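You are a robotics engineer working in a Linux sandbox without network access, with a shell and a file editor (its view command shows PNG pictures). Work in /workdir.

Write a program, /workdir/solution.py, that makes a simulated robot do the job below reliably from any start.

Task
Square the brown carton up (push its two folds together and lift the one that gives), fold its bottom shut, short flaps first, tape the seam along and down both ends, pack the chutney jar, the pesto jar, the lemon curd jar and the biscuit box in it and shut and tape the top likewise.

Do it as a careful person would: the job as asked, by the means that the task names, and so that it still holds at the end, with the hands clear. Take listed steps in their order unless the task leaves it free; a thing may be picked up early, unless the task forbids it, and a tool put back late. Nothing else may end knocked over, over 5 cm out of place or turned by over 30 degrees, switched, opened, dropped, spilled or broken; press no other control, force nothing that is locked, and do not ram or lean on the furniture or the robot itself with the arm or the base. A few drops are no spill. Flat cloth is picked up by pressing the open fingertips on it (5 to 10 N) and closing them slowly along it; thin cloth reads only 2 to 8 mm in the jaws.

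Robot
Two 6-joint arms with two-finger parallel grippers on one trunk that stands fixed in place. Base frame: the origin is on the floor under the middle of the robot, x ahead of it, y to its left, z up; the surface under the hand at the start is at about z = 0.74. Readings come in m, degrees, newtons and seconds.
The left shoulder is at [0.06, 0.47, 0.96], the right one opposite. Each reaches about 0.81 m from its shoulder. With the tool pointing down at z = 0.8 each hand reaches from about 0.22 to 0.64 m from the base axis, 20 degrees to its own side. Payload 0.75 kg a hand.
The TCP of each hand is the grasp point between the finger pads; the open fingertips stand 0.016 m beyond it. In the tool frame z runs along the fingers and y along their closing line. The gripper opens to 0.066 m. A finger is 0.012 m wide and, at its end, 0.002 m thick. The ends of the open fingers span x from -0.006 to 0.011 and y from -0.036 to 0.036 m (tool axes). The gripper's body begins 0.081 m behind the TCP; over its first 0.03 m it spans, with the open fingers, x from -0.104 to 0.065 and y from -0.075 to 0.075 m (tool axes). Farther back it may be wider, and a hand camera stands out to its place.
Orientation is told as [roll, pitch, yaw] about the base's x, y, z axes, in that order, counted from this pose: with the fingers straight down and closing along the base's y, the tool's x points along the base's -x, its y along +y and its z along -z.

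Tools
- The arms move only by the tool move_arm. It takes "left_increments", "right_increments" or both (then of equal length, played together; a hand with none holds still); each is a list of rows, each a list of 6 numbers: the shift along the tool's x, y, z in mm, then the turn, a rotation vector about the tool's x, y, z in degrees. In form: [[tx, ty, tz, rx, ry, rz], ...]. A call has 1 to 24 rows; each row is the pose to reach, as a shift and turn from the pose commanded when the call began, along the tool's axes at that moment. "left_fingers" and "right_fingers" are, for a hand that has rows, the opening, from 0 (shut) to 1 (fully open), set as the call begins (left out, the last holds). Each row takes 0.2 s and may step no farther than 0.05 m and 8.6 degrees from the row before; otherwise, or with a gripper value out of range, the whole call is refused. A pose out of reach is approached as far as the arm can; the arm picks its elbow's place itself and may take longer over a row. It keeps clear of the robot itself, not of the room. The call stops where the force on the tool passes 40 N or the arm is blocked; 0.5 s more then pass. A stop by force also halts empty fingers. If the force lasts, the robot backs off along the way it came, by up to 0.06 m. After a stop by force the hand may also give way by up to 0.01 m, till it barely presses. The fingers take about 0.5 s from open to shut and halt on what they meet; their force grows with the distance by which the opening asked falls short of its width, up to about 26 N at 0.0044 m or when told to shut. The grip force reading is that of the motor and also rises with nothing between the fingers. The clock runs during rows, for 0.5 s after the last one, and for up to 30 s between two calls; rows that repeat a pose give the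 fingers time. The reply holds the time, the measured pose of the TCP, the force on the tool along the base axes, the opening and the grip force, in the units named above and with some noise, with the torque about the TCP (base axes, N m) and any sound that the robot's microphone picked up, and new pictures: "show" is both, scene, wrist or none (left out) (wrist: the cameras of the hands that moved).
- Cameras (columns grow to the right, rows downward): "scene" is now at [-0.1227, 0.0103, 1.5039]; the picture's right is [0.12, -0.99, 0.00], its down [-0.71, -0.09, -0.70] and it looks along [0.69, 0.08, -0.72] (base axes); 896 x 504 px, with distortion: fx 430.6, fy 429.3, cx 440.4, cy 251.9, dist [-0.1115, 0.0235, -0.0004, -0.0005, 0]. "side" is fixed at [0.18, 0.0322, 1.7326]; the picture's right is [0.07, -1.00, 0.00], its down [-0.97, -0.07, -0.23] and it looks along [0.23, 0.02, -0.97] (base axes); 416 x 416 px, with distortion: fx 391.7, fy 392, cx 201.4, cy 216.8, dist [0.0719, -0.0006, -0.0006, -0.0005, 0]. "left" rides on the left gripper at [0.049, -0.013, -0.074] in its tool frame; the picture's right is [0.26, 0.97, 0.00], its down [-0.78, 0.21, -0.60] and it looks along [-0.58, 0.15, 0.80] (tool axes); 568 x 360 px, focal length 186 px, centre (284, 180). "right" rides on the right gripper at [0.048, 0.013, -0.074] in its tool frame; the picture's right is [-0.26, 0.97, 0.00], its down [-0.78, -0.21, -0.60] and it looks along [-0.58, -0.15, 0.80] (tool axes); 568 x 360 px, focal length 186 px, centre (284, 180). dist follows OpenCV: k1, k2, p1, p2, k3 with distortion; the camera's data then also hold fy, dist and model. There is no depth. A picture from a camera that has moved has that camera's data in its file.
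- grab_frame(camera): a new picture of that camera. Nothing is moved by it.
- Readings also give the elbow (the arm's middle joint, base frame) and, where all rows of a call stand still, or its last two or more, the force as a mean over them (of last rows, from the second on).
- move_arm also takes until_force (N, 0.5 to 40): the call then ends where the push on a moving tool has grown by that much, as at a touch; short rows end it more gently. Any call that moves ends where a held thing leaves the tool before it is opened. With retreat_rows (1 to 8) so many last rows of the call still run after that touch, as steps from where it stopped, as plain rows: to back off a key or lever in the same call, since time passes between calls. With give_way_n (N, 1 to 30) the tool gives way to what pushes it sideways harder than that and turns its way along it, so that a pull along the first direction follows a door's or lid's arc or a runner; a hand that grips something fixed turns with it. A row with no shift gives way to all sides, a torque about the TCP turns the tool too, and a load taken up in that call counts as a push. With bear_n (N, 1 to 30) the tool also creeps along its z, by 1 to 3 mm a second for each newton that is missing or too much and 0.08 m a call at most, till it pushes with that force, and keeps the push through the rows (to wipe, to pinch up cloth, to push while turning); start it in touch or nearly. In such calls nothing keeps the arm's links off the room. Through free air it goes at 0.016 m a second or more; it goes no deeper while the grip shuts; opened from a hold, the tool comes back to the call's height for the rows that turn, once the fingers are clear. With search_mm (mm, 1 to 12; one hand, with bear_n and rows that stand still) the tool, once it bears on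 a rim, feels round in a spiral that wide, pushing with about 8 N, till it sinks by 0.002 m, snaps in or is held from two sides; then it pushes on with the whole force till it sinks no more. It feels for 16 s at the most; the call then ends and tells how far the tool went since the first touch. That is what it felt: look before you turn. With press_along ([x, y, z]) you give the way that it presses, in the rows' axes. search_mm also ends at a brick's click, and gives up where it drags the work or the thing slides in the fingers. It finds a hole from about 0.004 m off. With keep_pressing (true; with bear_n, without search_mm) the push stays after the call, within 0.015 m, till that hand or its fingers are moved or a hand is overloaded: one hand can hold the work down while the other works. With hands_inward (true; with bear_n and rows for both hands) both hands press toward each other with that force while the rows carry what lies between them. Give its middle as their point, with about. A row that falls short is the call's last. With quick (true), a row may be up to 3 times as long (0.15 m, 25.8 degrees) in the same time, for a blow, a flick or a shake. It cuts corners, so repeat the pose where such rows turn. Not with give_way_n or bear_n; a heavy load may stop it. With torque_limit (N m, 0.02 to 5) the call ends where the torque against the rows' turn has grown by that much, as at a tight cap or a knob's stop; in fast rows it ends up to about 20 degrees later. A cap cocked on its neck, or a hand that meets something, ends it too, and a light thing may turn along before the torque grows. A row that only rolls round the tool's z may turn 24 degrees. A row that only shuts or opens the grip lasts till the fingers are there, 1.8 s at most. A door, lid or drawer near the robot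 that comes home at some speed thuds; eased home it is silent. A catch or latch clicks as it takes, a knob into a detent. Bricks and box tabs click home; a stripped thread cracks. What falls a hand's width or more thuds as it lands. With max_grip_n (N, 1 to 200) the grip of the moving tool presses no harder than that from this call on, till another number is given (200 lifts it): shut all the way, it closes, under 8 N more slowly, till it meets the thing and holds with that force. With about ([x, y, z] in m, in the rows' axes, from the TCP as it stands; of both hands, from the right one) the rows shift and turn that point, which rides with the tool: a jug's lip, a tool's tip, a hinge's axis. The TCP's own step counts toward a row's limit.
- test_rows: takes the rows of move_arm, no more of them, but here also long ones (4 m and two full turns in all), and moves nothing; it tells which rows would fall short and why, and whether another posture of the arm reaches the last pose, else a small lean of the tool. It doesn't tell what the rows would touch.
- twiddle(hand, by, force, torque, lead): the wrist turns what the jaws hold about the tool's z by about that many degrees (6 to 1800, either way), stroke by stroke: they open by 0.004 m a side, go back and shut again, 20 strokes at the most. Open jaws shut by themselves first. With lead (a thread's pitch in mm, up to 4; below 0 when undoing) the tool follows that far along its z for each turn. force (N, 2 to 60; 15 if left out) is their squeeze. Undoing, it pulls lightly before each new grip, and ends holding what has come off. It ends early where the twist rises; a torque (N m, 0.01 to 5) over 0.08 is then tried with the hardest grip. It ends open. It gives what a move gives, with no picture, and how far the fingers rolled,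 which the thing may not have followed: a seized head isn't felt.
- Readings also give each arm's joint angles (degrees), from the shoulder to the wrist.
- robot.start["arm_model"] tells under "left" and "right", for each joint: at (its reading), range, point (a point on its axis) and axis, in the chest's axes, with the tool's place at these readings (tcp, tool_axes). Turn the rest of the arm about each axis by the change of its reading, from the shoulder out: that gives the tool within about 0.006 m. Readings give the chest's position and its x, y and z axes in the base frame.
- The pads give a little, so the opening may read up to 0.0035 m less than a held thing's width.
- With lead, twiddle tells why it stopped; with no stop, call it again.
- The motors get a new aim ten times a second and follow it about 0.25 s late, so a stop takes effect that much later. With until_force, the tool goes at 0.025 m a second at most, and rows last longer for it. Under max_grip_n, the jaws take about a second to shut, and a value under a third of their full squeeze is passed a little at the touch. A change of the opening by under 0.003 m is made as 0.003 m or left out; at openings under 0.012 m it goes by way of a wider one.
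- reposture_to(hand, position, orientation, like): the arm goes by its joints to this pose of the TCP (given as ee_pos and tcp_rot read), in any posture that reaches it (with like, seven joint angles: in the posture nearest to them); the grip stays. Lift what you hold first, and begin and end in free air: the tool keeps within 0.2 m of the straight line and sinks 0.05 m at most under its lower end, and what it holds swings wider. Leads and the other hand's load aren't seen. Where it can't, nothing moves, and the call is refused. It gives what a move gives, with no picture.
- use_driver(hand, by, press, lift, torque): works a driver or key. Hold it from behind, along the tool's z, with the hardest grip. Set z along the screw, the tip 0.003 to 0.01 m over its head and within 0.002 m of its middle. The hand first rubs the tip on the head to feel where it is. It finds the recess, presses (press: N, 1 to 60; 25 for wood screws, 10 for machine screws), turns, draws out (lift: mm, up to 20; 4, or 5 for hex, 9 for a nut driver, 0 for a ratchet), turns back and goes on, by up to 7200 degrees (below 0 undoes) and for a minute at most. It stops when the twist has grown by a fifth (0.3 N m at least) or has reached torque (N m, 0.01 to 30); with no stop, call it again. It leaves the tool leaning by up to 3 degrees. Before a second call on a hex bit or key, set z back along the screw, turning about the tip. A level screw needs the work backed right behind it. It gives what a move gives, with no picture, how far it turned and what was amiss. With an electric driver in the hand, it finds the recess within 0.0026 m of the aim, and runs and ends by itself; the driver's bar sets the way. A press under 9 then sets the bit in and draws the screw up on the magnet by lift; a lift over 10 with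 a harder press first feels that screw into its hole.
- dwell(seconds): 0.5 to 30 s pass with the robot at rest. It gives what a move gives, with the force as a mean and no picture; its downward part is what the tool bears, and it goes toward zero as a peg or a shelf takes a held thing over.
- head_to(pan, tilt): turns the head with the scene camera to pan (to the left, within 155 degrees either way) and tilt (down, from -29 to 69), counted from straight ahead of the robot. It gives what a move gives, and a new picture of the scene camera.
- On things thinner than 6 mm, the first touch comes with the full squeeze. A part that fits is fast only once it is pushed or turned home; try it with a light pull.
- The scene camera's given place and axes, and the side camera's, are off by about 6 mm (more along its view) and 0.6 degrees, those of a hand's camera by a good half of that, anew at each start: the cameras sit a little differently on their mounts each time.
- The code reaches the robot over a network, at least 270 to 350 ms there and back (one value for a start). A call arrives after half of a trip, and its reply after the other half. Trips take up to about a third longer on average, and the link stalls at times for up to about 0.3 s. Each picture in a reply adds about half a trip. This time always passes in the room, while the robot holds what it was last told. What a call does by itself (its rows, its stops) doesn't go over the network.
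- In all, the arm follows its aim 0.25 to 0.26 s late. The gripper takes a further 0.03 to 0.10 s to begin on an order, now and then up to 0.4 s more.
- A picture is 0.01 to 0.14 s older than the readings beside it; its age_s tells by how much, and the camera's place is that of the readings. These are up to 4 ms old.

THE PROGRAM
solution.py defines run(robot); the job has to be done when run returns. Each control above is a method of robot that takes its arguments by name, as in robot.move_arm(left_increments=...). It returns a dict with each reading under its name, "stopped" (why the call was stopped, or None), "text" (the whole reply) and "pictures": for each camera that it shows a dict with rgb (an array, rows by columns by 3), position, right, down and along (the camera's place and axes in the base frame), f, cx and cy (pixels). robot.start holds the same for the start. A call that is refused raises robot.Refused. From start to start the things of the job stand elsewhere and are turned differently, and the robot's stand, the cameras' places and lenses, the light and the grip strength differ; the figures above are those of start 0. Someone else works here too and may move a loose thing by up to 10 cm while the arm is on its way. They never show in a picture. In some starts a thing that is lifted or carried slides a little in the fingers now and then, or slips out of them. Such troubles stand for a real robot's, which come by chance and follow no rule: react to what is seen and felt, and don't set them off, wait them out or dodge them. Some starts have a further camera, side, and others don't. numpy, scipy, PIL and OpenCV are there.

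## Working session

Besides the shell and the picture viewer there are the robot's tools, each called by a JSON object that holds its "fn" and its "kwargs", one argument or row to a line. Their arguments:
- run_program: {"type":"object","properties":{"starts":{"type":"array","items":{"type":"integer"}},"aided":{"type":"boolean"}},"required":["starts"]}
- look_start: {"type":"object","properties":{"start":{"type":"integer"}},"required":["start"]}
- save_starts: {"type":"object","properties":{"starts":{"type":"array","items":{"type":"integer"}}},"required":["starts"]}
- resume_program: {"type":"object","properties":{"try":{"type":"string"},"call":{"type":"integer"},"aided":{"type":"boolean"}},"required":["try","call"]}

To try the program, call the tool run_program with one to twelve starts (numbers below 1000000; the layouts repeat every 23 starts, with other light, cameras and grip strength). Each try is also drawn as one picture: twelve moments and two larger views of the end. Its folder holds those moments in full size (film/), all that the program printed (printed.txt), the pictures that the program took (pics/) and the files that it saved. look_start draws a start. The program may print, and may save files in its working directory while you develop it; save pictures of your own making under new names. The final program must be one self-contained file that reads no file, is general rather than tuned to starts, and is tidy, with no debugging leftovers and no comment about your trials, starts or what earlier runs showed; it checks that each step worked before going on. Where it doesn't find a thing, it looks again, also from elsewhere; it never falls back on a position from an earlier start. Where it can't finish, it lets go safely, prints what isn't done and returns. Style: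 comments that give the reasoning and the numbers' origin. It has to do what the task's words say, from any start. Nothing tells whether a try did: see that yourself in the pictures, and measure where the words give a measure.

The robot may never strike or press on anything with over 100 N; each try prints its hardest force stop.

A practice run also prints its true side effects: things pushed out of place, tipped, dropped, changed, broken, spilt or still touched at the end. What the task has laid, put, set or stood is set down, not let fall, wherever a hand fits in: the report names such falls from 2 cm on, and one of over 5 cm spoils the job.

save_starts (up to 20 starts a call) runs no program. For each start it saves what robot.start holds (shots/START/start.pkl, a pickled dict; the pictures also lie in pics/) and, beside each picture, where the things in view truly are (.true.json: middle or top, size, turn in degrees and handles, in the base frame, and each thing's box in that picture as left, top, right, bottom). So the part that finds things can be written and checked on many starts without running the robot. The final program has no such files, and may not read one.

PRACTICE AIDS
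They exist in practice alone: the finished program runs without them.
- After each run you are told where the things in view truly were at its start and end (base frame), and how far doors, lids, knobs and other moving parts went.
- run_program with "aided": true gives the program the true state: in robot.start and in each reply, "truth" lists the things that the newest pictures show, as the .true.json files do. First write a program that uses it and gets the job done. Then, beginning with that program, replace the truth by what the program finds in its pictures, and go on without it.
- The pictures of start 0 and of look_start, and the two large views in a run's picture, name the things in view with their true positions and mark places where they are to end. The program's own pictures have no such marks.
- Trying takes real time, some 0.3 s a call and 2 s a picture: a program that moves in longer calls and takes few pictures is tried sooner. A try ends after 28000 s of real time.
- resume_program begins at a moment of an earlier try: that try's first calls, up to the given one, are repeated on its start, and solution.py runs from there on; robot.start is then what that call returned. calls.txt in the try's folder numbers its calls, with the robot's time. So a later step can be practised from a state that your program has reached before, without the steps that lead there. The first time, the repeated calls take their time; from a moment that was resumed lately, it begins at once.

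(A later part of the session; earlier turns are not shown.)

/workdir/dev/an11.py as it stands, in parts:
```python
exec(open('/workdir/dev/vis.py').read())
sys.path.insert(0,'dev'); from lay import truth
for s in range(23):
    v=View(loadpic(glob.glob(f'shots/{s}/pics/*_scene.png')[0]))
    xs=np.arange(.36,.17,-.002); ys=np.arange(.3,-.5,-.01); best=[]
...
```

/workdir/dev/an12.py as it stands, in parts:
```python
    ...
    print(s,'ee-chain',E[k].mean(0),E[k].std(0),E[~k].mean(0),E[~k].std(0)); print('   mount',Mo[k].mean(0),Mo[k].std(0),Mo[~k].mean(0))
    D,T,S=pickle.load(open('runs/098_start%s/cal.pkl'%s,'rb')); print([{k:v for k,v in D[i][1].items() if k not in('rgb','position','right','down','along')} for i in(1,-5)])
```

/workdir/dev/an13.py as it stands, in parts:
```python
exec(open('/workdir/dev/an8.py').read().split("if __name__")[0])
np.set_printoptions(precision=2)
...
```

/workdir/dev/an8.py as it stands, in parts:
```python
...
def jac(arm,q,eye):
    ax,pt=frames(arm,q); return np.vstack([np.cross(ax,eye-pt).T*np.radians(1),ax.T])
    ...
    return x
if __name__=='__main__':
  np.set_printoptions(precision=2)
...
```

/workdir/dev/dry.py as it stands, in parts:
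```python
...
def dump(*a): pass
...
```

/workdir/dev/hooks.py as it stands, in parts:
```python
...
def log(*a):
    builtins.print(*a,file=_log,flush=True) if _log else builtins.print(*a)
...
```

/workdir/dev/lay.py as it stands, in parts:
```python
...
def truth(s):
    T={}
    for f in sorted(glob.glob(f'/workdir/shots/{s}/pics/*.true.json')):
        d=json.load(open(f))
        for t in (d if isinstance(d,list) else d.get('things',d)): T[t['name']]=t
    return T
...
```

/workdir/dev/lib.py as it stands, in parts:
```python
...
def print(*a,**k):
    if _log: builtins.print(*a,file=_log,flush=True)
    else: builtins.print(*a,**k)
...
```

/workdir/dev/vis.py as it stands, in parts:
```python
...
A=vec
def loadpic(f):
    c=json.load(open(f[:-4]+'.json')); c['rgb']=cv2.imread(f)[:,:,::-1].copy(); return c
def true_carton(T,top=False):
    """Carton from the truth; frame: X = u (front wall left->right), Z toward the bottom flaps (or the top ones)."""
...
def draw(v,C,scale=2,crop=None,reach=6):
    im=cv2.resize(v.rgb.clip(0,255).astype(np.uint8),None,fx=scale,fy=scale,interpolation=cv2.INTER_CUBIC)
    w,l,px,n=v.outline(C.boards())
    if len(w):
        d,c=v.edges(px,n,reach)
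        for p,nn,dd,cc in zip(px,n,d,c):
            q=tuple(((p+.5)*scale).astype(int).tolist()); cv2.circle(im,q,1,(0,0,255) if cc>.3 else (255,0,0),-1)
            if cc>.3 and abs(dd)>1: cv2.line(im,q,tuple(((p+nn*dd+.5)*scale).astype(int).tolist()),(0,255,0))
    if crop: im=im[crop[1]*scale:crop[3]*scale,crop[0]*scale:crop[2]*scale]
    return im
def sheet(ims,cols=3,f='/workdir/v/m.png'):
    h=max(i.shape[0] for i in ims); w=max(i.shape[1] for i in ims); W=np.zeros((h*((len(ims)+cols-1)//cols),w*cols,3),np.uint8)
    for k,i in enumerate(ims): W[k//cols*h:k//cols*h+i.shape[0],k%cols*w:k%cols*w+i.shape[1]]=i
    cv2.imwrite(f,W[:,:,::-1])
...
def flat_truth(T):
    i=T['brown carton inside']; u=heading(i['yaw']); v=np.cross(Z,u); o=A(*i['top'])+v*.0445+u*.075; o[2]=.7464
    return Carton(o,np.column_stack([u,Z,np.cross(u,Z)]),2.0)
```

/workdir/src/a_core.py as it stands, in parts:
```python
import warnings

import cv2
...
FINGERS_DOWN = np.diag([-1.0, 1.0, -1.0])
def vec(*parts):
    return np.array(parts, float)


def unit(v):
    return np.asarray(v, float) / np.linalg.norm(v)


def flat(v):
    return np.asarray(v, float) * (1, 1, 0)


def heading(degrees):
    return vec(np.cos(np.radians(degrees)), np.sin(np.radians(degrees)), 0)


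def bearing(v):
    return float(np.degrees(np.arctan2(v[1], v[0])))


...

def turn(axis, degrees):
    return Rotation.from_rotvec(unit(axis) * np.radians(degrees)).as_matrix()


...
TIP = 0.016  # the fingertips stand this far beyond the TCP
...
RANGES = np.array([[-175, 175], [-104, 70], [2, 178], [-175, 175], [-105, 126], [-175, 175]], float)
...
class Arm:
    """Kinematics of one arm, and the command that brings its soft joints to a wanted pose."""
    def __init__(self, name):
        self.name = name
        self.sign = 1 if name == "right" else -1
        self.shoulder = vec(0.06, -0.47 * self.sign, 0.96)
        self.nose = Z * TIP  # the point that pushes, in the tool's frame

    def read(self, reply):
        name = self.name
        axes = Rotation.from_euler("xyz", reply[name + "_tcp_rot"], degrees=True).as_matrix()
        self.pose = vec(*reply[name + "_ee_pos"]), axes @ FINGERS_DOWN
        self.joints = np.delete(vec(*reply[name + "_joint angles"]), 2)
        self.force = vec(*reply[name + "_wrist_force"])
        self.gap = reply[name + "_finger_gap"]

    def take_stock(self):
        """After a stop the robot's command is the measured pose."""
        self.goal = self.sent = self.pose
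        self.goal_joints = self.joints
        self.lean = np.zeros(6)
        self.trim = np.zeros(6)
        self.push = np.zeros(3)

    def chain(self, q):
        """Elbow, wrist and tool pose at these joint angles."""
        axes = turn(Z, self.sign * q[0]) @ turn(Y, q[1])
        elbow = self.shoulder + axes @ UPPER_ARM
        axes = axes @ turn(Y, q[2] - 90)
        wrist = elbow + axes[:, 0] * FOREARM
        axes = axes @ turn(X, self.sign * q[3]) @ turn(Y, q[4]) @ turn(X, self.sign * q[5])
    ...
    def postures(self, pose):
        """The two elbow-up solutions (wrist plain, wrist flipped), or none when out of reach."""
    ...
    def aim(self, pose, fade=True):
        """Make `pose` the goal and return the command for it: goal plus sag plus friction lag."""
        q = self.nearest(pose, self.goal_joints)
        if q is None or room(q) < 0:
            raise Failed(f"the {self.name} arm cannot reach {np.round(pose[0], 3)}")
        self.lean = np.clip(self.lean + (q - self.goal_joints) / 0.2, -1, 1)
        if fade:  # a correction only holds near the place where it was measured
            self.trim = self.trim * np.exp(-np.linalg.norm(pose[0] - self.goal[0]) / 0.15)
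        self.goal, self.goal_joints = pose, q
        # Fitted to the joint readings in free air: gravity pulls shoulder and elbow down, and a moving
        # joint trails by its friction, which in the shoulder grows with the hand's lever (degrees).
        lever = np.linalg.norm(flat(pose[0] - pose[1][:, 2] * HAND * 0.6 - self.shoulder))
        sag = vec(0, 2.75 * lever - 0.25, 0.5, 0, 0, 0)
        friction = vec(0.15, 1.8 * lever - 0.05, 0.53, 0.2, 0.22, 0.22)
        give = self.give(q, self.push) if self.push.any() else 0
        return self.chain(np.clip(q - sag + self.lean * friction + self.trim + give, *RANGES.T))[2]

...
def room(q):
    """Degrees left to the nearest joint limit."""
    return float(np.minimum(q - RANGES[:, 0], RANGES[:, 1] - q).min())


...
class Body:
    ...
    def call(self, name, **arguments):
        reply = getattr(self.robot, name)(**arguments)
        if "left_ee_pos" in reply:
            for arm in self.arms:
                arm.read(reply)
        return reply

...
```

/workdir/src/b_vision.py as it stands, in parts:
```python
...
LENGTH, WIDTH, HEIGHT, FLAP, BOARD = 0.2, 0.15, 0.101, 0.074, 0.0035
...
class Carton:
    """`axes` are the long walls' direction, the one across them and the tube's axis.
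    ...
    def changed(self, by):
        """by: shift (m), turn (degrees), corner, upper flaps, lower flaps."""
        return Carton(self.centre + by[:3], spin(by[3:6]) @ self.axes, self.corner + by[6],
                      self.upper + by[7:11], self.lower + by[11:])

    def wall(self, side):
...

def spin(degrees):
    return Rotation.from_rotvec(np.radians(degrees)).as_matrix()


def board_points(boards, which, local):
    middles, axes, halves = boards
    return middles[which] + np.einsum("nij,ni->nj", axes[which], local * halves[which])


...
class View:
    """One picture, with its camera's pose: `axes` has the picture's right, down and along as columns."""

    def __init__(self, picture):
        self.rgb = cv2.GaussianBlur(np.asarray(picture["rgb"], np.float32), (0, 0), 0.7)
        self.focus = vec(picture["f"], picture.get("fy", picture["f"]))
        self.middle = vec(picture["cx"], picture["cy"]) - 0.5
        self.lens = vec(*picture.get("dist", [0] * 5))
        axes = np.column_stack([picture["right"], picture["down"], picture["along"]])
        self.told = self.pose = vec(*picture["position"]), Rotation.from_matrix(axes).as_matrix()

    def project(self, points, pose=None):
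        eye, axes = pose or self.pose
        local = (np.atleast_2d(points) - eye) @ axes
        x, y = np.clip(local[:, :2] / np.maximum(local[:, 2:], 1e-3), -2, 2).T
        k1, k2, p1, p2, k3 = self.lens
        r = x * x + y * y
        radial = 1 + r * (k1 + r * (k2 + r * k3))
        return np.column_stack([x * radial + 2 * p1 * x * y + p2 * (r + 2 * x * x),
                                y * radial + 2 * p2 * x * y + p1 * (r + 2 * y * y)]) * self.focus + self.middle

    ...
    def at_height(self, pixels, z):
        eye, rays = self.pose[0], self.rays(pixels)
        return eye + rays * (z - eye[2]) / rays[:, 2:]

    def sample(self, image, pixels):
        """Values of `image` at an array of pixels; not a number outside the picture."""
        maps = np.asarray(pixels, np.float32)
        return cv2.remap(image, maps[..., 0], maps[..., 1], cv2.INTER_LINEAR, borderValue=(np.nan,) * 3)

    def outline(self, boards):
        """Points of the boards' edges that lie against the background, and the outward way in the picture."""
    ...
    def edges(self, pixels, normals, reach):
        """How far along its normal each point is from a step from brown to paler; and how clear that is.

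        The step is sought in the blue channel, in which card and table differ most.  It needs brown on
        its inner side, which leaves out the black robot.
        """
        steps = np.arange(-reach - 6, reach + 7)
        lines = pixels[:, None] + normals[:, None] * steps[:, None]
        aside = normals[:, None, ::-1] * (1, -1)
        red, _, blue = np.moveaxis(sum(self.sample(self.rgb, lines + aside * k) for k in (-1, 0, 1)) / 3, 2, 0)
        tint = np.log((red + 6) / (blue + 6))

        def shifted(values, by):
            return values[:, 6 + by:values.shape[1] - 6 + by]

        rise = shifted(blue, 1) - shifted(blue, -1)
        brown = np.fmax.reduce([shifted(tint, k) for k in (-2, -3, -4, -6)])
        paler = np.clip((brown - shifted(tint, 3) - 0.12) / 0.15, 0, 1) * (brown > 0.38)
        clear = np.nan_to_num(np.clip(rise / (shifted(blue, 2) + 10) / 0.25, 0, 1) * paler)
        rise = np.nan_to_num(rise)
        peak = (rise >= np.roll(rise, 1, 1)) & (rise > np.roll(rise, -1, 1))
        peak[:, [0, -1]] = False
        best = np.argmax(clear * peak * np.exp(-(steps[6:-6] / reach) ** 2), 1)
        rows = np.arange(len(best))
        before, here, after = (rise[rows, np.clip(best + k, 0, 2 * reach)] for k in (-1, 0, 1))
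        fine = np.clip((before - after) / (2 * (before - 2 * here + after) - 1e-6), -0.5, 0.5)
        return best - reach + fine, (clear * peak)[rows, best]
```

```bash
cd /workdir && mkdir -p old && cp -r src old/src_ctx4 && python3 - <<'E'
import re
p='src/a_core.py'; s=open(p).read()
s=s.replace('''        self.nose = Z * TIP  # the point that pushes, in the tool's frame

    def read(self, reply):
        name = self.name
        axes = Rotation.from_euler("xyz", reply[name + "_tcp_rot"], degrees=True).as_matrix()
        self.pose = vec(*reply[name + "_ee_pos"]), axes @ FINGERS_DOWN
        self.joints = np.delete(vec(*reply[name + "_joint angles"]), 2)
        self.force = vec(*reply[name + "_wrist_force"])
        self.gap = reply[name + "_finger_gap"]

    def take_stock(self):
        """After a stop the robot's command is the measured pose."""
        self.goal = self.sent = self.pose
        self.goal_joints = self.joints
''','''        self.nose = Z * TIP  # the point that pushes, in the tool's frame
        self.offsets = np.zeros(6)  # true joint angles minus read ones, see calibrate()

    def read(self, reply):
        name = self.name
        axes = Rotation.from_euler("xyz", reply[name + "_tcp_rot"], degrees=True).as_matrix()
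        self.told = vec(*reply[name + "_ee_pos"]), axes @ FINGERS_DOWN
        self.told_joints = np.delete(vec(*reply[name + "_joint angles"]), 2)
        self.pose = self.corrected(self.told, self.told_joints, self.offsets)
        self.joints = self.told_joints + self.offsets
        self.force = vec(*reply[name + "_wrist_force"])
        self.gap = reply[name + "_finger_gap"]

    def corrected(self, pose, q, offsets):
        """Where a thing on the hand truly is that is told to be at `pose` with the joints reading q."""
        told, true = self.chain(q)[2], self.chain(q + offsets)[2]
        change = true[1] @ told[1].T
        return true[0] + change @ (pose[0] - told[0]), change @ pose[1]

    def take_stock(self):
        """After a stop the robot's command is the measured pose."""
        self.goal, self.sent = self.pose, self.told
        self.goal_joints = self.joints
''')
s=s.replace("if q is None or room(q) < 0:","if q is None or room(q - self.offsets) < 0:")
s=s.replace("return self.chain(np.clip(q - sag + self.lean * friction + self.trim + give, *RANGES.T))[2]","command = q - self.offsets - sag + self.lean * friction + self.trim + give\n        return self.chain(np.clip(command, *RANGES.T))[2]")
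s=s.replace('''def turn(axis, degrees):
    return Rotation.from_rotvec(unit(axis) * np.radians(degrees)).as_matrix()
''','''def spin(degrees):
    return cv2.Rodrigues(np.radians(vec(*degrees)))[0]


def turn(axis, degrees):
    return spin(unit(axis) * degrees)
''')
open(p,'w').write(s)

p='src/b_vision.py'; s=open(p).read()
s=s.replace('''def spin(degrees):
    return Rotation.from_rotvec(np.radians(degrees)).as_matrix()


''','')
s=s.replace('''        """by: shift (m), turn (degrees), corner, upper flaps, lower flaps."""
        return Carton(self.centre + by[:3], spin(by[3:6]) @ self.axes, self.corner + by[6],
                      self.upper + by[7:11], self.lower + by[11:])
''','''        """by: as changes() gives it.  A change of the corner leaves the left wall where it is."""
        axes, corner = spin(by[3:6]) @ self.axes, self.corner + by[6]
        centre = self.centre + by[:3] + axes @ (heading(corner) - heading(self.corner)) * WIDTH / 2
        return Carton(centre, axes, corner, self.upper + by[7:11], self.lower + by[11:])
''')
s=s.replace('''def board_points(''','''def changes(shift=0.0, height=0.0, tilt=0.0, yaw=0.0, corner=0.0, upper=0.0, lower=0.0):
    """A carton's 15 freedoms (m and degrees), as a change or as how far each is in doubt."""
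    return np.r_[np.ones(2) * shift, height, tilt, tilt, yaw, corner, np.ones(4) * upper, np.ones(4) * lower]


def board_points(''')
s=s.replace('''    def __init__(self, picture):
        self.rgb''','''    def __init__(self, picture, camera, arm=None):
        self.camera, self.arm, self.joints = camera, arm, arm and arm.told_joints
        self.rgb''')
s=s.replace('''    def project(self''','''    def corrected(self, errors):
        """The camera's pose, given the shift and turn of its mount and then its arm's joint offsets."""
        eye, axes = self.arm.corrected(self.told, self.joints, errors[6:]) if self.arm else self.told
        return eye + axes @ errors[:3], axes @ spin(errors[3:6])

    def project(self''')
s+='''
    def brown(self):
        """1 where the picture has the colour of card, -1 where not, 0 where the black robot may hide it."""
        red, green, blue = np.moveaxis(np.log(self.rgb + 6), 2, 0)
        tint = red - blue
        card = (tint > 0.4) & (tint < 1.1) & (red - green > 0.28 * tint) & (red - green < 0.56 * tint)
        return np.where(card, 1, np.where(self.rgb.max(2) < 75, 0, -1)).astype(np.float32)

    def silhouette(self, boards):
        mask = np.zeros(self.rgb.shape[:2], np.uint8)
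        corners = np.array(list(itertools.product((-1, 1), repeat=3)))
        for board in range(len(boards[0])):
            pixels = self.project(board_points(boards, np.full(8, board), corners))
            cv2.fillConvexPoly(mask, cv2.convexHull(np.round(pixels).astype(np.int32)), 1)
        return mask

    def search(self, carton, span, swing):
        """The carton, moved by up to `span` pixels and `swing` degrees, where it covers the most brown."""
        brown, found = np.pad(self.brown(), span, constant_values=-1), []
        for yaw in np.arange(-swing, swing + 1, 5):
            guess = carton.changed(changes(yaw=yaw))
            for reach in (span, 8):  # the second round takes out what perspective has changed
                mask = self.silhouette(guess.boards())
                x, y, w, h = cv2.boundingRect(mask)
                window = brown[y + span - reach:y + span + reach + h, x + span - reach:x + span + reach + w]
                cover = cv2.matchTemplate(window, mask[y:y + h, x:x + w].astype(np.float32), cv2.TM_CCORR)
                _, score, _, best = cv2.minMaxLoc(cover)
                there = self.at_height(self.project(guess.centre) + best - reach, guess.centre[2])[0]
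                guess = guess.changed(changes(shift=(there - guess.centre)[:2]))
            found.append((score, guess))
        return max(found, key=lambda entry: entry[0])[1]


class Eyes:
    """The cameras, with what is known of their errors."""

    # Doubt in a mount (m, degrees; twice as much along the view) and in the joints' readings, as the robot's
    # description gives it, and what calibration leaves over in a single picture.
    SCENE_DOUBT = vec(0.006, 0.006, 0.01, 0.6, 0.6, 0.6, 0, 0, 0, 0, 0, 0)
    HAND_DOUBT = vec(0.003, 0.003, 0.006, 0.35, 0.35, 0.35, 1.0, 0.5, 0.5, 2.5, 1.5, 2.5)
    SLACK = np.repeat((0.001, 0.2, 0), (3, 3, 6))

    def __init__(self, body):
        self.body = body
        self.errors = {camera: np.zeros(12) for camera in ("scene", "left", "right")}

    def look(self, camera="scene"):
        picture = self.body.call("grab_frame", camera=camera)["pictures"][camera]
        view = View(picture, camera, getattr(self.body, camera, None))
        view.pose = view.corrected(self.errors[camera])
        return view

    def fit(self, carton, doubt, views, reaches=(14, 10, 7, 5, 4, 3), learn=False):
        """Bring the carton's outline onto the edges in the pictures; with `learn`, the cameras' errors too.

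        Returns the carton and, for each picture, the share of its unhidden outline that lies on an edge.
        """
        cameras = list(self.errors)
        scale = np.concatenate([doubt, self.SCENE_DOUBT * learn, *[self.HAND_DOUBT * learn] * 2,
                                *(self.SLACK * (1 if view.arm else 0.3) for view in views)])
        state = np.zeros(len(scale))  # in units of the doubt, so that its own weight is 1
        for reach in reaches:
            now = state * scale
            boards = carton.changed(now[:15]).boards()
            nudged = {i: carton.changed(now[:15] + np.eye(15)[i] * doubt * 0.01).boards() for i in np.flatnonzero(doubt)}
            slopes, misses, weights, shares = [], [], [], []
            for index, view in enumerate(views):
                own, slack = 15 + 12 * cameras.index(view.camera), 51 + 12 * index
                errors = self.errors[view.camera] + now[own:own + 12] + now[slack:slack + 12]
                view.pose = view.corrected(errors)
                which, local, pixels, normals = view.outline(boards)
                points = board_points(boards, which, local)
                slope = np.zeros((len(points), len(scale)))
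                for i, other in nudged.items():
                    slope[:, i] = ((view.project(board_points(other, which, local)) - pixels) * normals).sum(1) * 100
                for first, i in itertools.product((own, slack), range(12)):
                    if scale[first + i]:
                        pose = view.corrected(errors + np.eye(12)[i] * scale[first + i] * 0.01)
                        slope[:, first + i] = ((view.project(points, pose) - pixels) * normals).sum(1) * 100
                miss, clear, hidden = view.edges(pixels, normals, reach)
                slopes.append(slope), misses.append(miss), weights.append(clear)
                shares.append(((clear > 0.3) & (abs(miss) < 1.5)).sum() / ((clear > 0.3) | ~hidden).sum().clip(30))
            slope, miss, clear = map(np.concatenate, (slopes, misses, weights))
            step = np.zeros(len(scale))
            for noise in reach / vec(1, 2, 4, 6):  # edges that disagree with the rest count less and less
                weighted = slope.T * clear / (noise ** 2 + (miss - slope @ step) ** 2) / 4
                step = np.linalg.solve(weighted @ slope + np.eye(len(scale)), weighted @ miss - state)
            state += step
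        for index, camera in enumerate(cameras):
            self.errors[camera] = self.errors[camera] + (state * scale)[15 + 12 * index:27 + 12 * index]
        return carton.changed((state * scale)[:15]), np.array(shares)
'''
s=s.replace('''        """How far along its normal each point is from a step from brown to paler; and how clear that is.
''','''        """How far along its normal each point is from a step from brown to paler, how clear that is, and
        whether something black is at the point.
''')
s=s.replace('''        steps = np.arange(-reach - 6, reach + 7)
''','''        if not len(pixels):
            return np.zeros(0), np.zeros(0), np.zeros(0, bool)
        steps = np.arange(-reach - 6, reach + 7)
''')
s=s.replace("return best - reach + fine, (clear * peak)[rows, best]","black = (red < 75) & (tint < 0.38)\n        return best - reach + fine, (clear * peak)[rows, best], black[:, reach + 2:reach + 11].any(1)")
open(p,'w').write(s)
p='src/a_core.py'; s=open(p).read(); s=s.replace("import warnings\n","import itertools\nimport warnings\n"); open(p,'w').write(s)
p='dev/vis.py'; s=open(p).read(); s=s.replace("d,c=v.edges","d,c,_=v.edges"); open(p,'w').write(s)
E
cat > dev/an14.py <<'E'
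exec(open('/workdir/dev/vis.py').read())
sys.path.insert(0,'dev'); from lay import truth
for s in range(23):
    T=truth(s); D=flat_truth(T); v=View(loadpic(glob.glob(f'shots/{s}/pics/*_scene.png')[0]),'scene'); t=time.time()
    u=heading(-95); C=Carton(A(.46,-.15,.7464),np.column_stack([u,Z,np.cross(u,Z)]),2)
    C=v.search(C,110,50); t1=time.time(); E=Eyes(None); C2,sh=E.fit(C,changes(.02,.004,.3,5),[v])
    print(s,(C.centre-D.centre)*1000,'%.1f'%(bearing(C.along)-bearing(D.along)),'|',(C2.centre-D.centre)*1000,'%.1f'%(bearing(C2.along)-bearing(D.along)),sh*100,'%.2f %.2f'%(t1-t,time.time()-t1))
E
python3 dev/an14.py
```

```text
0 [ 1.5 -0.5  0. ] 2.0 | [-1.9 -0.5  4.6] 0.2 [98.4] 0.10 0.04
1 [-1.6 11.   0. ] 1.0 | [  3.9   7.8 -11.6] 0.4 [98.1] 0.09 0.04
2 [6. 0. 0.] 3.0 | [-2.7  3.3  9.5] 0.7 [97.3] 0.09 0.04
3 [8.5 3.7 0. ] 2.0 | [2.5 4.3 7.2] 0.5 [99.1] 0.09 0.04
4 [ 9.6 -0.1  0. ] -3.0 | [2.9 3.7 5.2] -0.6 [99.2] 0.09 0.04
5 [11.7 -4.1  0. ] 1.0 | [ 5.  -1.6  7.8] -0.2 [96.] 0.09 0.04
6 [12.6 -2.6  0. ] 2.0 | [-1.6  3.  13.5] 0.5 [99.6] 0.10 0.04
7 [-3.  3.  0.] 0.0 | [-7.8  6.1  5.3] -0.4 [95.5] 0.10 0.04
8 [ 0.7 -3.7  0. ] -2.0 | [-4.1 -2.1  5.6] -0.6 [96.9] 0.10 0.04
9 [-24.3   6.2   0. ] -3.0 | [-19.1   5.5  -6.2] -0.3 [97.9] 0.10 0.04
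10 [-14.5  -3.2   0. ] 1.0 | [-13.9  -3.3  -1.1] 0.1 [99.2] 0.10 0.04
11 [-7.8  5.8  0. ] -1.0 | [-11.7   6.9   3.8] -0.4 [100.] 0.11 0.04
12 [1.3 0.2 0. ] -1.0 | [ 2.2  0.5 -1.3] 0.7 [98.] 0.10 0.04
13 [-5.8 -6.4  0. ] -2.0 | [-9.7 -5.9  1.8] -0.1 [99.2] 0.11 0.04
14 [ 0.  -7.9  0. ] 2.0 | [-5.9 -7.4  5.7] 0.1 [98.6] 0.10 0.04
15 [-3.3 -8.8  0. ] -2.0 | [-4.  -5.8 -0.4] 0.6 [93.6] 0.10 0.04
16 [-1.4 -0.8  0. ] 0.0 | [-2.3 -1.3 -1.4] -0.7 [98.1] 0.10 0.04
17 [7.8 2.4 0. ] 3.0 | [3.2 3.5 7.1] 0.7 [98.9] 0.10 0.04
18 [2.5 3.9 0. ] -1.0 | [ 1.5  4.6 -1.2] -0.4 [97.9] 0.10 0.04
19 [-11.6   0.2   0. ] -2.0 | [-9.2 -1.  -3.6] -0.1 [97.7] 0.11 0.04
20 [5.3 5.2 0. ] -0.0 | [ 7.2  2.9 -4.5] -0.2 [96.8] 0.10 0.04
21 [-14.8  -4.2   0. ] -3.0 | [-15.   -4.8  -2.2] -1.2 [97.2] 0.10 0.04
22 [-13.5  -2.3   0. ] -0.0 | [-13.7  -1.5  -0.7] -0.8 [93.7] 0.10 0.04
```

```bash
cd /workdir && cat > dev/an15.py <<'E'
exec(open('/workdir/dev/vis.py').read())
sys.path.insert(0,'dev'); from lay import truth
ims=[]
for s in (7,9,10,11,21,16):
    T=truth(s); v=View(loadpic(glob.glob(f'shots/{s}/pics/*_scene.png')[0]),'scene'); raw=loadpic(glob.glob(f'shots/{s}/pics/*_scene.png')[0])['rgb']
    P=np.array([t['centre'] for n,t in T.items() if 'jar' in n or 'biscuit' in n]); c=v.project(P).mean(0).astype(int)
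    ims.append(cv2.resize(raw[c[1]-85:c[1]+85,c[0]-45:c[0]+45],None,fx=3,fy=3,interpolation=cv2.INTER_CUBIC))
top=np.hstack(ims)
fs=sorted(glob.glob('runs/094_start0/pics/*_left.png')); print(len(fs))
low=np.hstack([cv2.imread(fs[i])[:,:,::-1] for i in (0,1,9)])
sheet([top,low],1)
E
python3 dev/an15.py
```

```text
33
```

View /workdir/v/m.png

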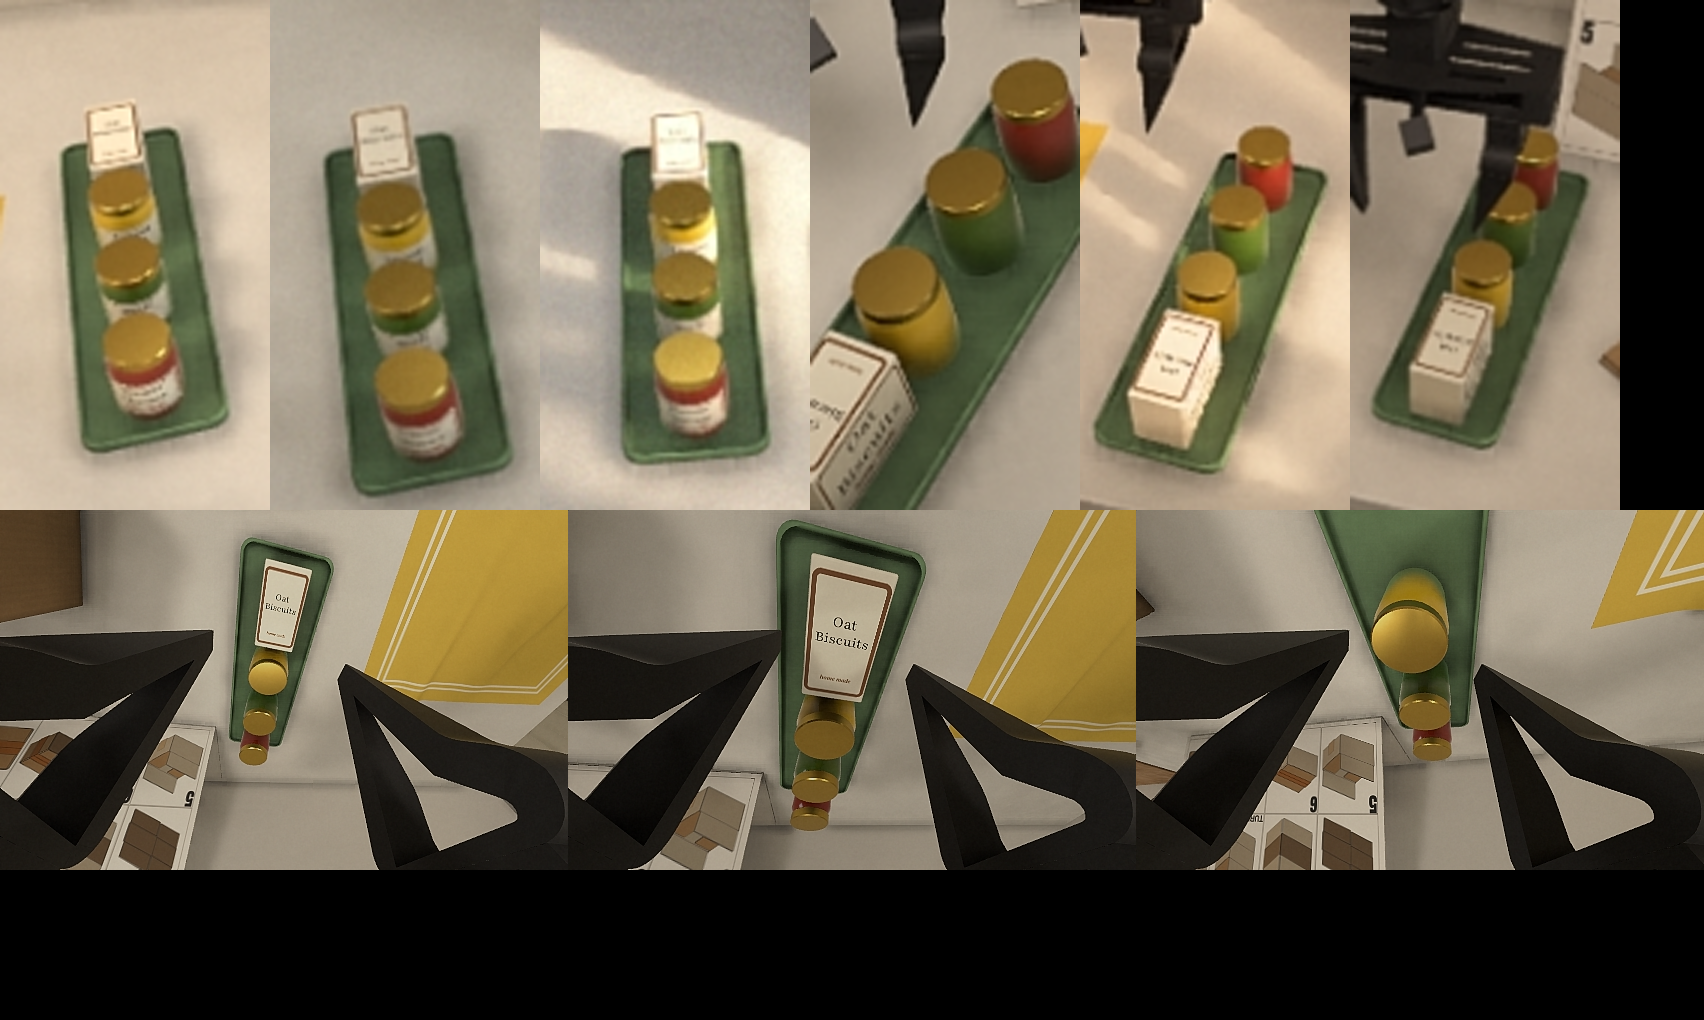

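```bash
cd /workdir && cat > dev/an16.py <<'E'
exec(open('/workdir/dev/vis.py').read())
np.set_printoptions(precision=2)
ARM={n:Arm(n) for n in('left','right')}
def load(s):
    D,T,S=pickle.load(open('runs/098_start%s/cal.pkl'%s,'rb')); V=[]
    for cam,pic,st in D:
        if cam!='scene': ARM[cam].told_joints=st[cam][0]
        V.append(View(pic,cam,ARM.get(cam)))
    for t in T.values(): t['at']=0
    return V,T
def tiperr(cam,e1,e2):
    a=ARM[cam]; o=[]
    for q in (A(55,20,70,0,88,-30),A(65,25,80,40,50,60),A(40,30,75,-30,45,-100),A(20,25,65,0,85,-170)):
        p,r=a.chain(q+e1[6:])[2],a.chain(q+e2[6:])[2]; o.append(np.linalg.norm(p[0]-r[0]))
    return np.array(o)*1000
if __name__=='__main__':
  for s in(0,5,14):
    V,T=load(s); C0=true_carton(T); hand=[v for v in V if v.arm]; seen=set(); U=[]
    for v in hand:
        k=tuple(np.round(v.joints/8))
        if not U or np.abs(U[-1].joints-v.joints).max()>3: U.append(v)
    def cal(views):
        E=Eyes(None); t=time.time(); C=C0.changed(changes((.012,-.01),yaw=1))
        C,sh=E.fit(C,changes(.02,.0005,.1,3),[V[0]]+views,(36,30,20,12,8,5,4,3,3),True); return E,C,sh,time.time()-t
    E,C,sh,t=cal(U); print(s,'all',(C.centre-C0.centre)*1000,'%.2f'%(bearing(C.along)-bearing(C0.along)),'share',np.sort(sh)[:4],'%.1fs'%t)
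    for c in E.errors: print('   ',c,E.errors[c][:3]*1000,E.errors[c][3:6],E.errors[c][6:])
    pickle.dump(E.errors,open('v/err%d.pkl'%s,'wb'))
    for k in range(3):
        E2,C2,sh,t=cal(U[k::3]); print('  sub',len(U[k::3]),(C2.centre-C0.centre)*1000,*[tiperr(c,E.errors[c],E2.errors[c]) for c in ARM],'%.1fs'%t)
E
python3 dev/an16.py
```

```text
0 all [1.61 2.12 0.71] 0.70 share [0.87 0.92 0.94 0.94] 5.7s
    scene [-6.07 -5.53  6.73] [-0.35  0.22 -0.27] [0. 0. 0. 0. 0. 0.]
    left [ 1.66 -0.3   9.53] [0.41 0.17 0.18] [-0.71 -0.36  0.44  0.24  0.6  -3.06]
    right [-1.28  1.99 -2.43] [0.31 0.22 0.14] [ 1.13  0.2  -0.23 -1.7  -1.59 -1.73]
  sub 15 [0.36 2.39 0.12] [1.76 2.19 2.26 1.9 ] [1.14 1.21 1.38 1.17] 1.4s
  sub 15 [0.75 2.39 0.31] [0.87 0.94 1.09 0.92] [1.01 1.4  1.32 1.09] 1.4s
  sub 14 [ 1.77 -0.08  0.33] [2.04 2.05 2.22 2.03] [1.79 2.17 2.36 1.89] 1.3s
5 all [5.07 1.69 0.21] 0.33 share [0.66 0.8  0.81 0.81] 6.3s
    scene [0.28 0.24 5.17] [-0.38 -0.1   0.14] [0. 0. 0. 0. 0. 0.]
    left [ 1.6  -3.06 -5.04] [0.08 0.12 0.08] [-1.76  0.09  0.25  3.68 -0.57 -0.99]
    right [ 3.05 -2.89 -7.11] [-0.05 -0.21 -0.22] [-0.72 -0.32 -0.01  2.34 -0.62 -0.08]
  sub 16 [4.5  1.76 0.16] [0.64 0.74 0.43 0.64] [0.68 0.81 0.67 0.71] 1.5s
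  sub 15 [5.23 1.36 0.1 ] [0.58 0.69 0.76 0.6 ] [0.85 0.98 1.04 0.9 ] 1.4s
  sub 15 [5.38 1.43 0.03] [0.81 0.87 0.75 0.82] [0.68 0.88 0.76 0.71] 1.4s
14 all [ 2.83 -3.49  0.02] -0.18 share [0.75 0.78 0.85 0.91] 5.5s
    scene [-3.46 -2.78 11.34] [-0.16 -0.07  0.2 ] [0. 0. 0. 0. 0. 0.]
    left [-1.03  0.81 -1.75] [-0.21 -0.15 -0.13] [-0.32 -0.24  0.23  1.92 -1.87  1.7 ]
    right [-2.46  1.43  2.5 ] [-0.03 -0.07 -0.11] [ 0.39  0.16  0.09 -1.95 -1.24 -3.89]
  sub 15 [ 3.36 -5.34  0.11] [1.16 1.25 1.29 1.15] [1.63 1.88 2.08 1.73] 1.4s
  sub 15 [ 3.12 -3.38  0.06] [0.09 0.12 0.05 0.09] [0.22 0.35 0.28 0.24] 1.4s
  sub 14 [ 3.13 -4.18  0.03] [0.66 0.74 0.61 0.63] [0.58 0.54 0.57 0.6 ] 1.4s
```

```bash
cd /workdir && cat > dev/an17.py <<'E'
exec(open('/workdir/dev/an16.py').read().split("if __name__")[0])
ims=[]
for cam in ARM:
  for s in(0,5,14):
    V,T=load(s); Er=pickle.load(open('v/err%d.pkl'%s,'rb')); D,_,_=pickle.load(open('runs/098_start%s/cal.pkl'%s,'rb'))
    W=[(v,d) for v,d in zip(V,D) if v.camera==cam]; im=np.percentile([d[1]['rgb'] for v,d in W],75,axis=0).astype(np.uint8); S=6
    pts=np.array([(x,y,.016) for x in(-.006,.006) for y in(-.033,.033,-.035,.035)]); P=[];P0=[]
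    for v,d in W:
        tp=d[2][cam][1]; P0.append(v.project(tp[0]+pts@tp[1].T)); e=Er[cam].copy(); e[6:]=0; P.append(v.project(tp[0]+pts@tp[1].T,v.corrected(e)))
    im=cv2.resize(im,None,fx=S,fy=S,interpolation=cv2.INTER_CUBIC)
    for Q,c in((P0,(0,0,255)),(P,(255,0,0))):
        for p in np.mean(Q,0): cv2.circle(im,tuple(((p+.5)*S).astype(int).tolist()),3,c,-1)
    c=np.mean(P0,0); ims.append(np.hstack([im[int(p[1]-22)*S:int(p[1]+22)*S,int(p[0]-22)*S:int(p[0]+22)*S] for p in (c[[0,4]].mean(0),c[[1,5]].mean(0))]))
sheet(ims,3)
E
python3 dev/an17.py
```

```text
(no output)
```

View /workdir/v/m.png

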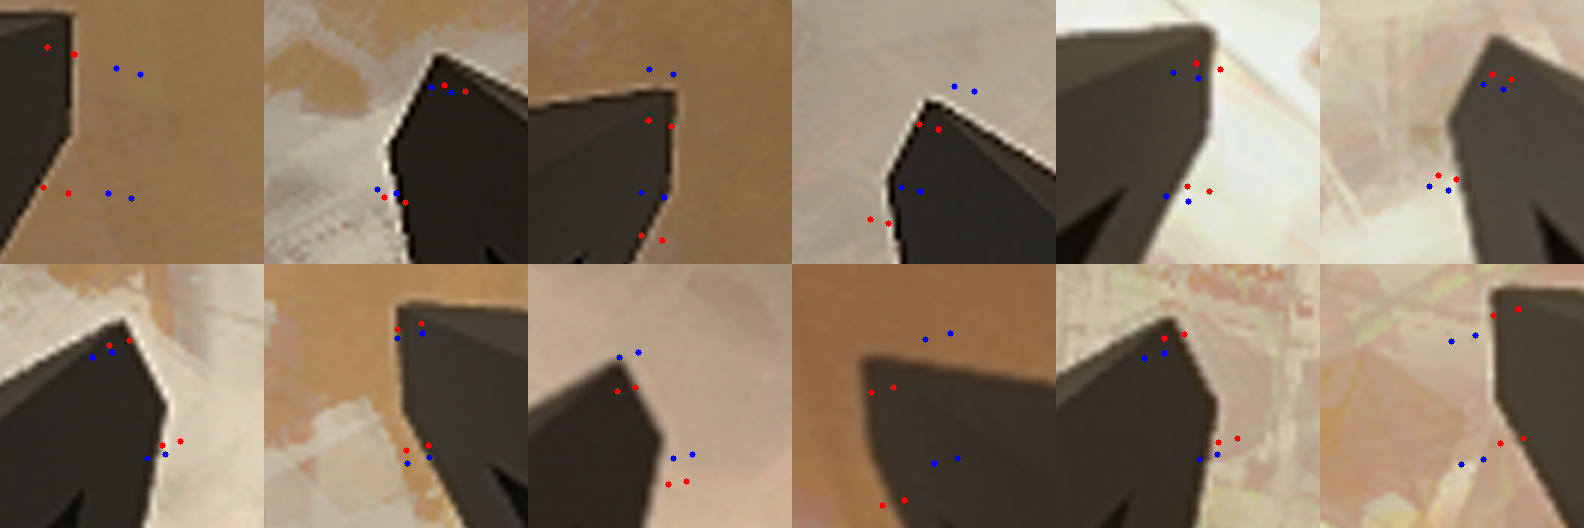

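```bash
cd /workdir && cat > dev/an18.py <<'E'
exec(open('/workdir/dev/an8.py').read().split("if __name__")[0])
c=A(.416,-.17,.746); rg=np.random.default_rng(1)
def pts(arm,q):
    e,w,(p,Rm)=arm.chain(q)
    return np.array([p+Rm@A(*t) for t in((0,.036,.016),(0,-.036,.016),(0,.075,-.085),(0,-.075,-.085),(-.104,0,-.085),(-.104,0,-.125),(.065,0,-.08))]+[w-Z*.04]),w,p,Rm
def safe(arm,q,z=.87):
    P,w,p,Rm=pts(arm,q); return P[:,2].min()>z and P[:,0].max()<.6 and np.linalg.norm(flat(w-arm.shoulder))>.2 and P[:,0].min()>.1 and np.linalg.norm(w-arm.shoulder)<.585
for arm in ARM.values():
    cam=A(.048,.013*arm.sign,-.074); look=A(-.58,-.15*arm.sign,.8); down=A(-.78,-.21*arm.sign,-.6); right=np.cross(down,look); cand=[]
    while len(cand)<700:
        q=A(rg.uniform(0,95),rg.uniform(-15,55),rg.uniform(35,115),rg.uniform(-75,85),rg.uniform(28,112),rg.uniform(-160,120))
        P,w,p,Rm=pts(arm,q); d=Rm.T@(c-p)-cam; z=d@look
        if not(.2<np.linalg.norm(d)<.36) or z<0 or abs(d@right/z)>.6 or not -.6<d@down/z<-.15 or not safe(arm,q,.88) or (Rm@unit(d))[2]>-.65 or p[1]*arm.sign>.08: continue
        eye=p+Rm@cam; Cc=np.zeros((6,3)); Cc[0,0]=Cc[1,1]=1; Cc[:3,2]=np.cross(Z,eye-c)*np.radians(1); Cc[5,2]=1
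        M=np.hstack([jac(arm,q,eye),np.kron(np.eye(2),Rm),-Cc])/np.repeat((.001,.2),3)[:,None]; cand.append((q,M.T@M))
    H0=np.diag(1/np.r_[1,.5,.5,2.5,1.5,2.5,[.004]*3,[.35]*3,.003,.003,.5]**2)
    W=[A(55,20,70,0,88,-30),A(65,25,80,40,50,60),A(40,30,75,-30,45,-100),A(60,25,65,0,85,100),A(70,10,90,50,40,-100)]; Js=[]
    for q in W:
        p=arm.chain(q)[2][0]; J=np.zeros((3,15)); J[:,:6]=jac(arm,q,p)[:3]; J[0,12]=J[1,13]=-1; J[:,14]=-np.cross(Z,p-c)*np.radians(1); Js.append(J)
    Js=np.vstack(Js); cost=lambda H:np.trace(Js@np.linalg.solve(H,Js.T))/len(W); sel=[]
    for it in range(7*3):
        if len(sel)==7: sel.pop(0)
        H=H0+sum(cand[i][1] for i in sel); sel.append(min(range(len(cand)),key=lambda i:cost(H+cand[i][1])+1e-3*any(np.abs(cand[i][0]-cand[j][0]).max()<35 for j in sel)))
    print(arm.name,'rms mm',np.sqrt(cost(H0+sum(cand[i][1] for i in sel)))*1000)
    Q=[cand[i][0].round() for i in sel]; P=A(40,-9,96,0,93,5)
    def leg(a,b): return np.max(np.abs(a-b)/(3.5,3,4,5,4,6))+1000*(not all(safe(arm,a+(b-a)*t) for t in np.linspace(0,1,12)))
    Dm={(i,j):leg((Q+[P])[i],(Q+[P])[j]) for i in range(8) for j in range(8)}
    tour=min(itertools.permutations(range(7)),key=lambda t:sum(Dm[k] for k in zip((7,*t),(*t,7)))); print(sum(Dm[k] for k in zip((7,*tour),(*tour,7))))
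    for i in tour: print(tuple(int(x) for x in Q[i]),arm.chain(Q[i])[2][0]*100)
E
python3 dev/an18.py
cat > dev/an19.py <<'E'
exec(open('/workdir/dev/an16.py').read().split("if __name__")[0])
def plan(v,c,half,z,res=.0005,ax=(X,Y)):
    g=np.arange(-half,half+res/2,res); P=flat(c)+Z*z-ax[0]*g[:,None,None]-ax[1]*g[None,:,None]
    return np.nan_to_num(v.sample(v.rgb,v.project(P.reshape(-1,3)).reshape(len(g),len(g),2))).astype(np.uint8).copy()
if __name__=='__main__':
  ims=[]
  for run,name in(('097','764'),):
    pass
  fs=sorted(glob.glob('runs/096_start0/pics/*_right.png')); E=pickle.load(open('v/err0.pkl','rb')); print(fs[:3])
  H=pickle.load(open('runs/096_start0/hist.pkl','rb')); st=pickle.loads(H[626]); t=st['T']['red tape gun']; print(t)
  a=ARM['right']; pic=loadpic(fs[0]); v=View(pic,'right'); m=(A(.0484,.0129,-.0738),spin(A(-25.67,-33.38,100.81))); Rm=v.told[1]@m[1].T
  a.told_joints=a.postures((v.told[0]-Rm@m[0],Rm))[0]; v=View(pic,'right',a); v.pose=v.corrected(E['right']); e=heading(t['yaw']); 
  ims=[cv2.resize(pic['rgb'],None,fx=1.2,fy=1.2)]+[plan(v,A(*t['centre']),.17,z,.00075,(e,np.cross(Z,e))) for z in(.781,.798)]
  sheet([np.hstack([np.pad(i,((0,460-i.shape[0]),(0,0),(0,0))) for i in ims])],1)
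E
python3 dev/an19.py
```

```text
left rms mm 0.8153973377046556
121.78333333333333
(43, 35, 85, 78, 55, -55) [36.2 -3.1 93.5]
(43, 48, 42, 31, 88, -96) [40.7  0.6 94.5]
(81, 37, 70, -63, 69, -135) [31.2 -5.6 97.4]
(79, 29, 96, -74, 55, -92) [31.2 -0.2 91.9]
(77, 41, 60, -40, 76, 23) [30.6 -4.3 93.5]
(76, 45, 44, -21, 86, 88) [26.8 -6.7 94.9]
(32, 53, 51, 73, 81, 111) [45.4  0.1 95.7]
right rms mm 0.820472702577092
130.51190476190476
(6, 34, 70, 53, 98, 117) [ 49.3 -26.6  99.4]
(72, 47, 47, -28, 105, 54) [29.9 -2.6 93.4]
(79, 19, 110, -68, 81, 14) [ 30.9 -14.7  95.8]
(84, 34, 86, -56, 89, -108) [26.9 -6.6 92.7]
(79, 37, 75, -54, 102, -144) [29.6 -8.3 96. ]
(21, 36, 55, 28, 92, -160) [ 50.7 -19.8  98.6]
(18, 22, 100, 55, 65, -20) [ 43.1 -19.3  92.4]
['runs/096_start0/pics/712_right.png', 'runs/096_start0/pics/718_right.png', 'runs/096_start0/pics/723_right.png']
{'name': 'red tape gun', 'centre': [0.531, -0.49, 0.769], 'size': [0.307, 0.125, 0.058], 'yaw': -12.0, 'tilt': 0, 'foot_top_z': [0.74, 0.798], 'handles': [[0.436, -0.488, 0.769]], 'at': 296}
```

View /workdir/v/m.png

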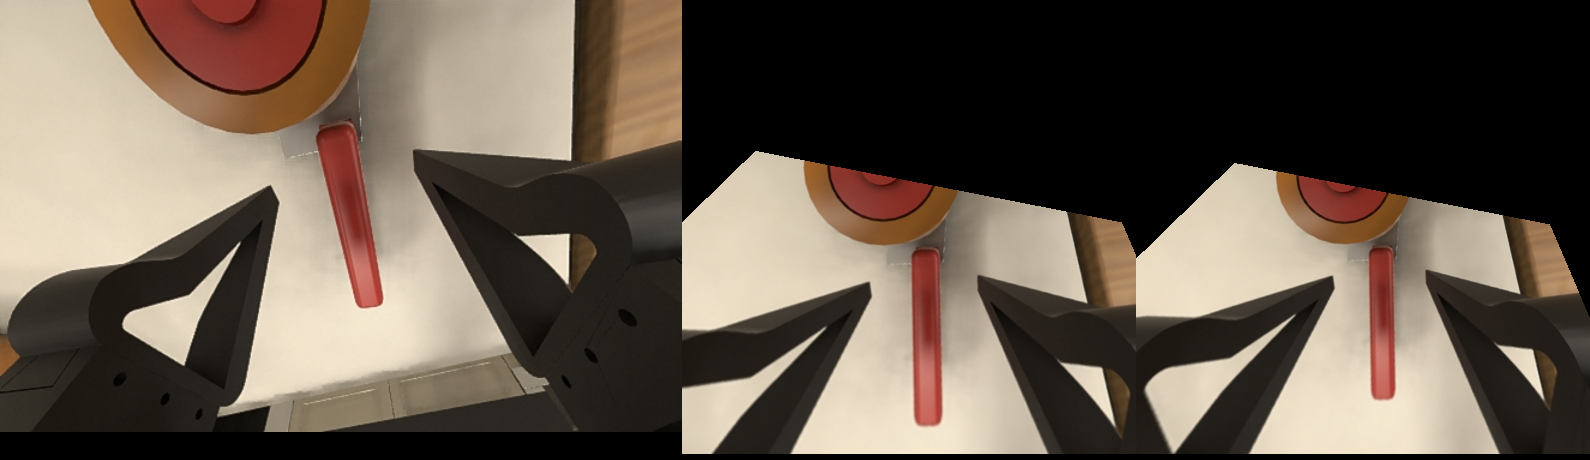

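```bash
cd /workdir && cat >> dev/an19.py <<'E'
def handview(f,cam,E):
    a=ARM[cam]; pic=loadpic(f); v=View(pic,cam); m=(A(.0484,.0129,-.0738),spin(A(-25.67,-33.38,100.81))) if cam=='right' else (A(.0484,-.0131,-.074),spin(A(-31.12,-23.98,72.45))); Rm=v.told[1]@m[1].T
    a.told_joints=a.postures((v.told[0]-Rm@m[0],Rm))[0]; v=View(pic,cam,a); v.pose=v.corrected(E[cam]); return v
E
cat > dev/an20.py <<'E'
exec(open('/workdir/dev/an19.py').read().replace("if __name__=='__main__'","if 0"))
E=pickle.load(open('v/err0.pkl','rb')); fs=sorted(glob.glob('runs/094_start0/pics/*_left.png')); ims=[]
for i,c,z,yaw in((0,(.447,.229),.804,81),(1,(.447,.229),.804,81),(8,(.526,.217),.813,0),(9,(.526,.217),.813,0),(17,(.605,.204),.813,0),(26,(.684,.192),.813,0)):
    v=handview(fs[i],'left',E); e=heading(yaw); im=plan(v,A(*c,0),.06,z,.00025,(np.cross(Z,e),-e)); 
    for k in range(0,481,40): im[k,236:245]=(0,0,255); im[236:245,k]=(0,0,255)
    ims.append(im)
sheet(ims,3)
E
python3 dev/an20.py
```

```text
(no output)
```

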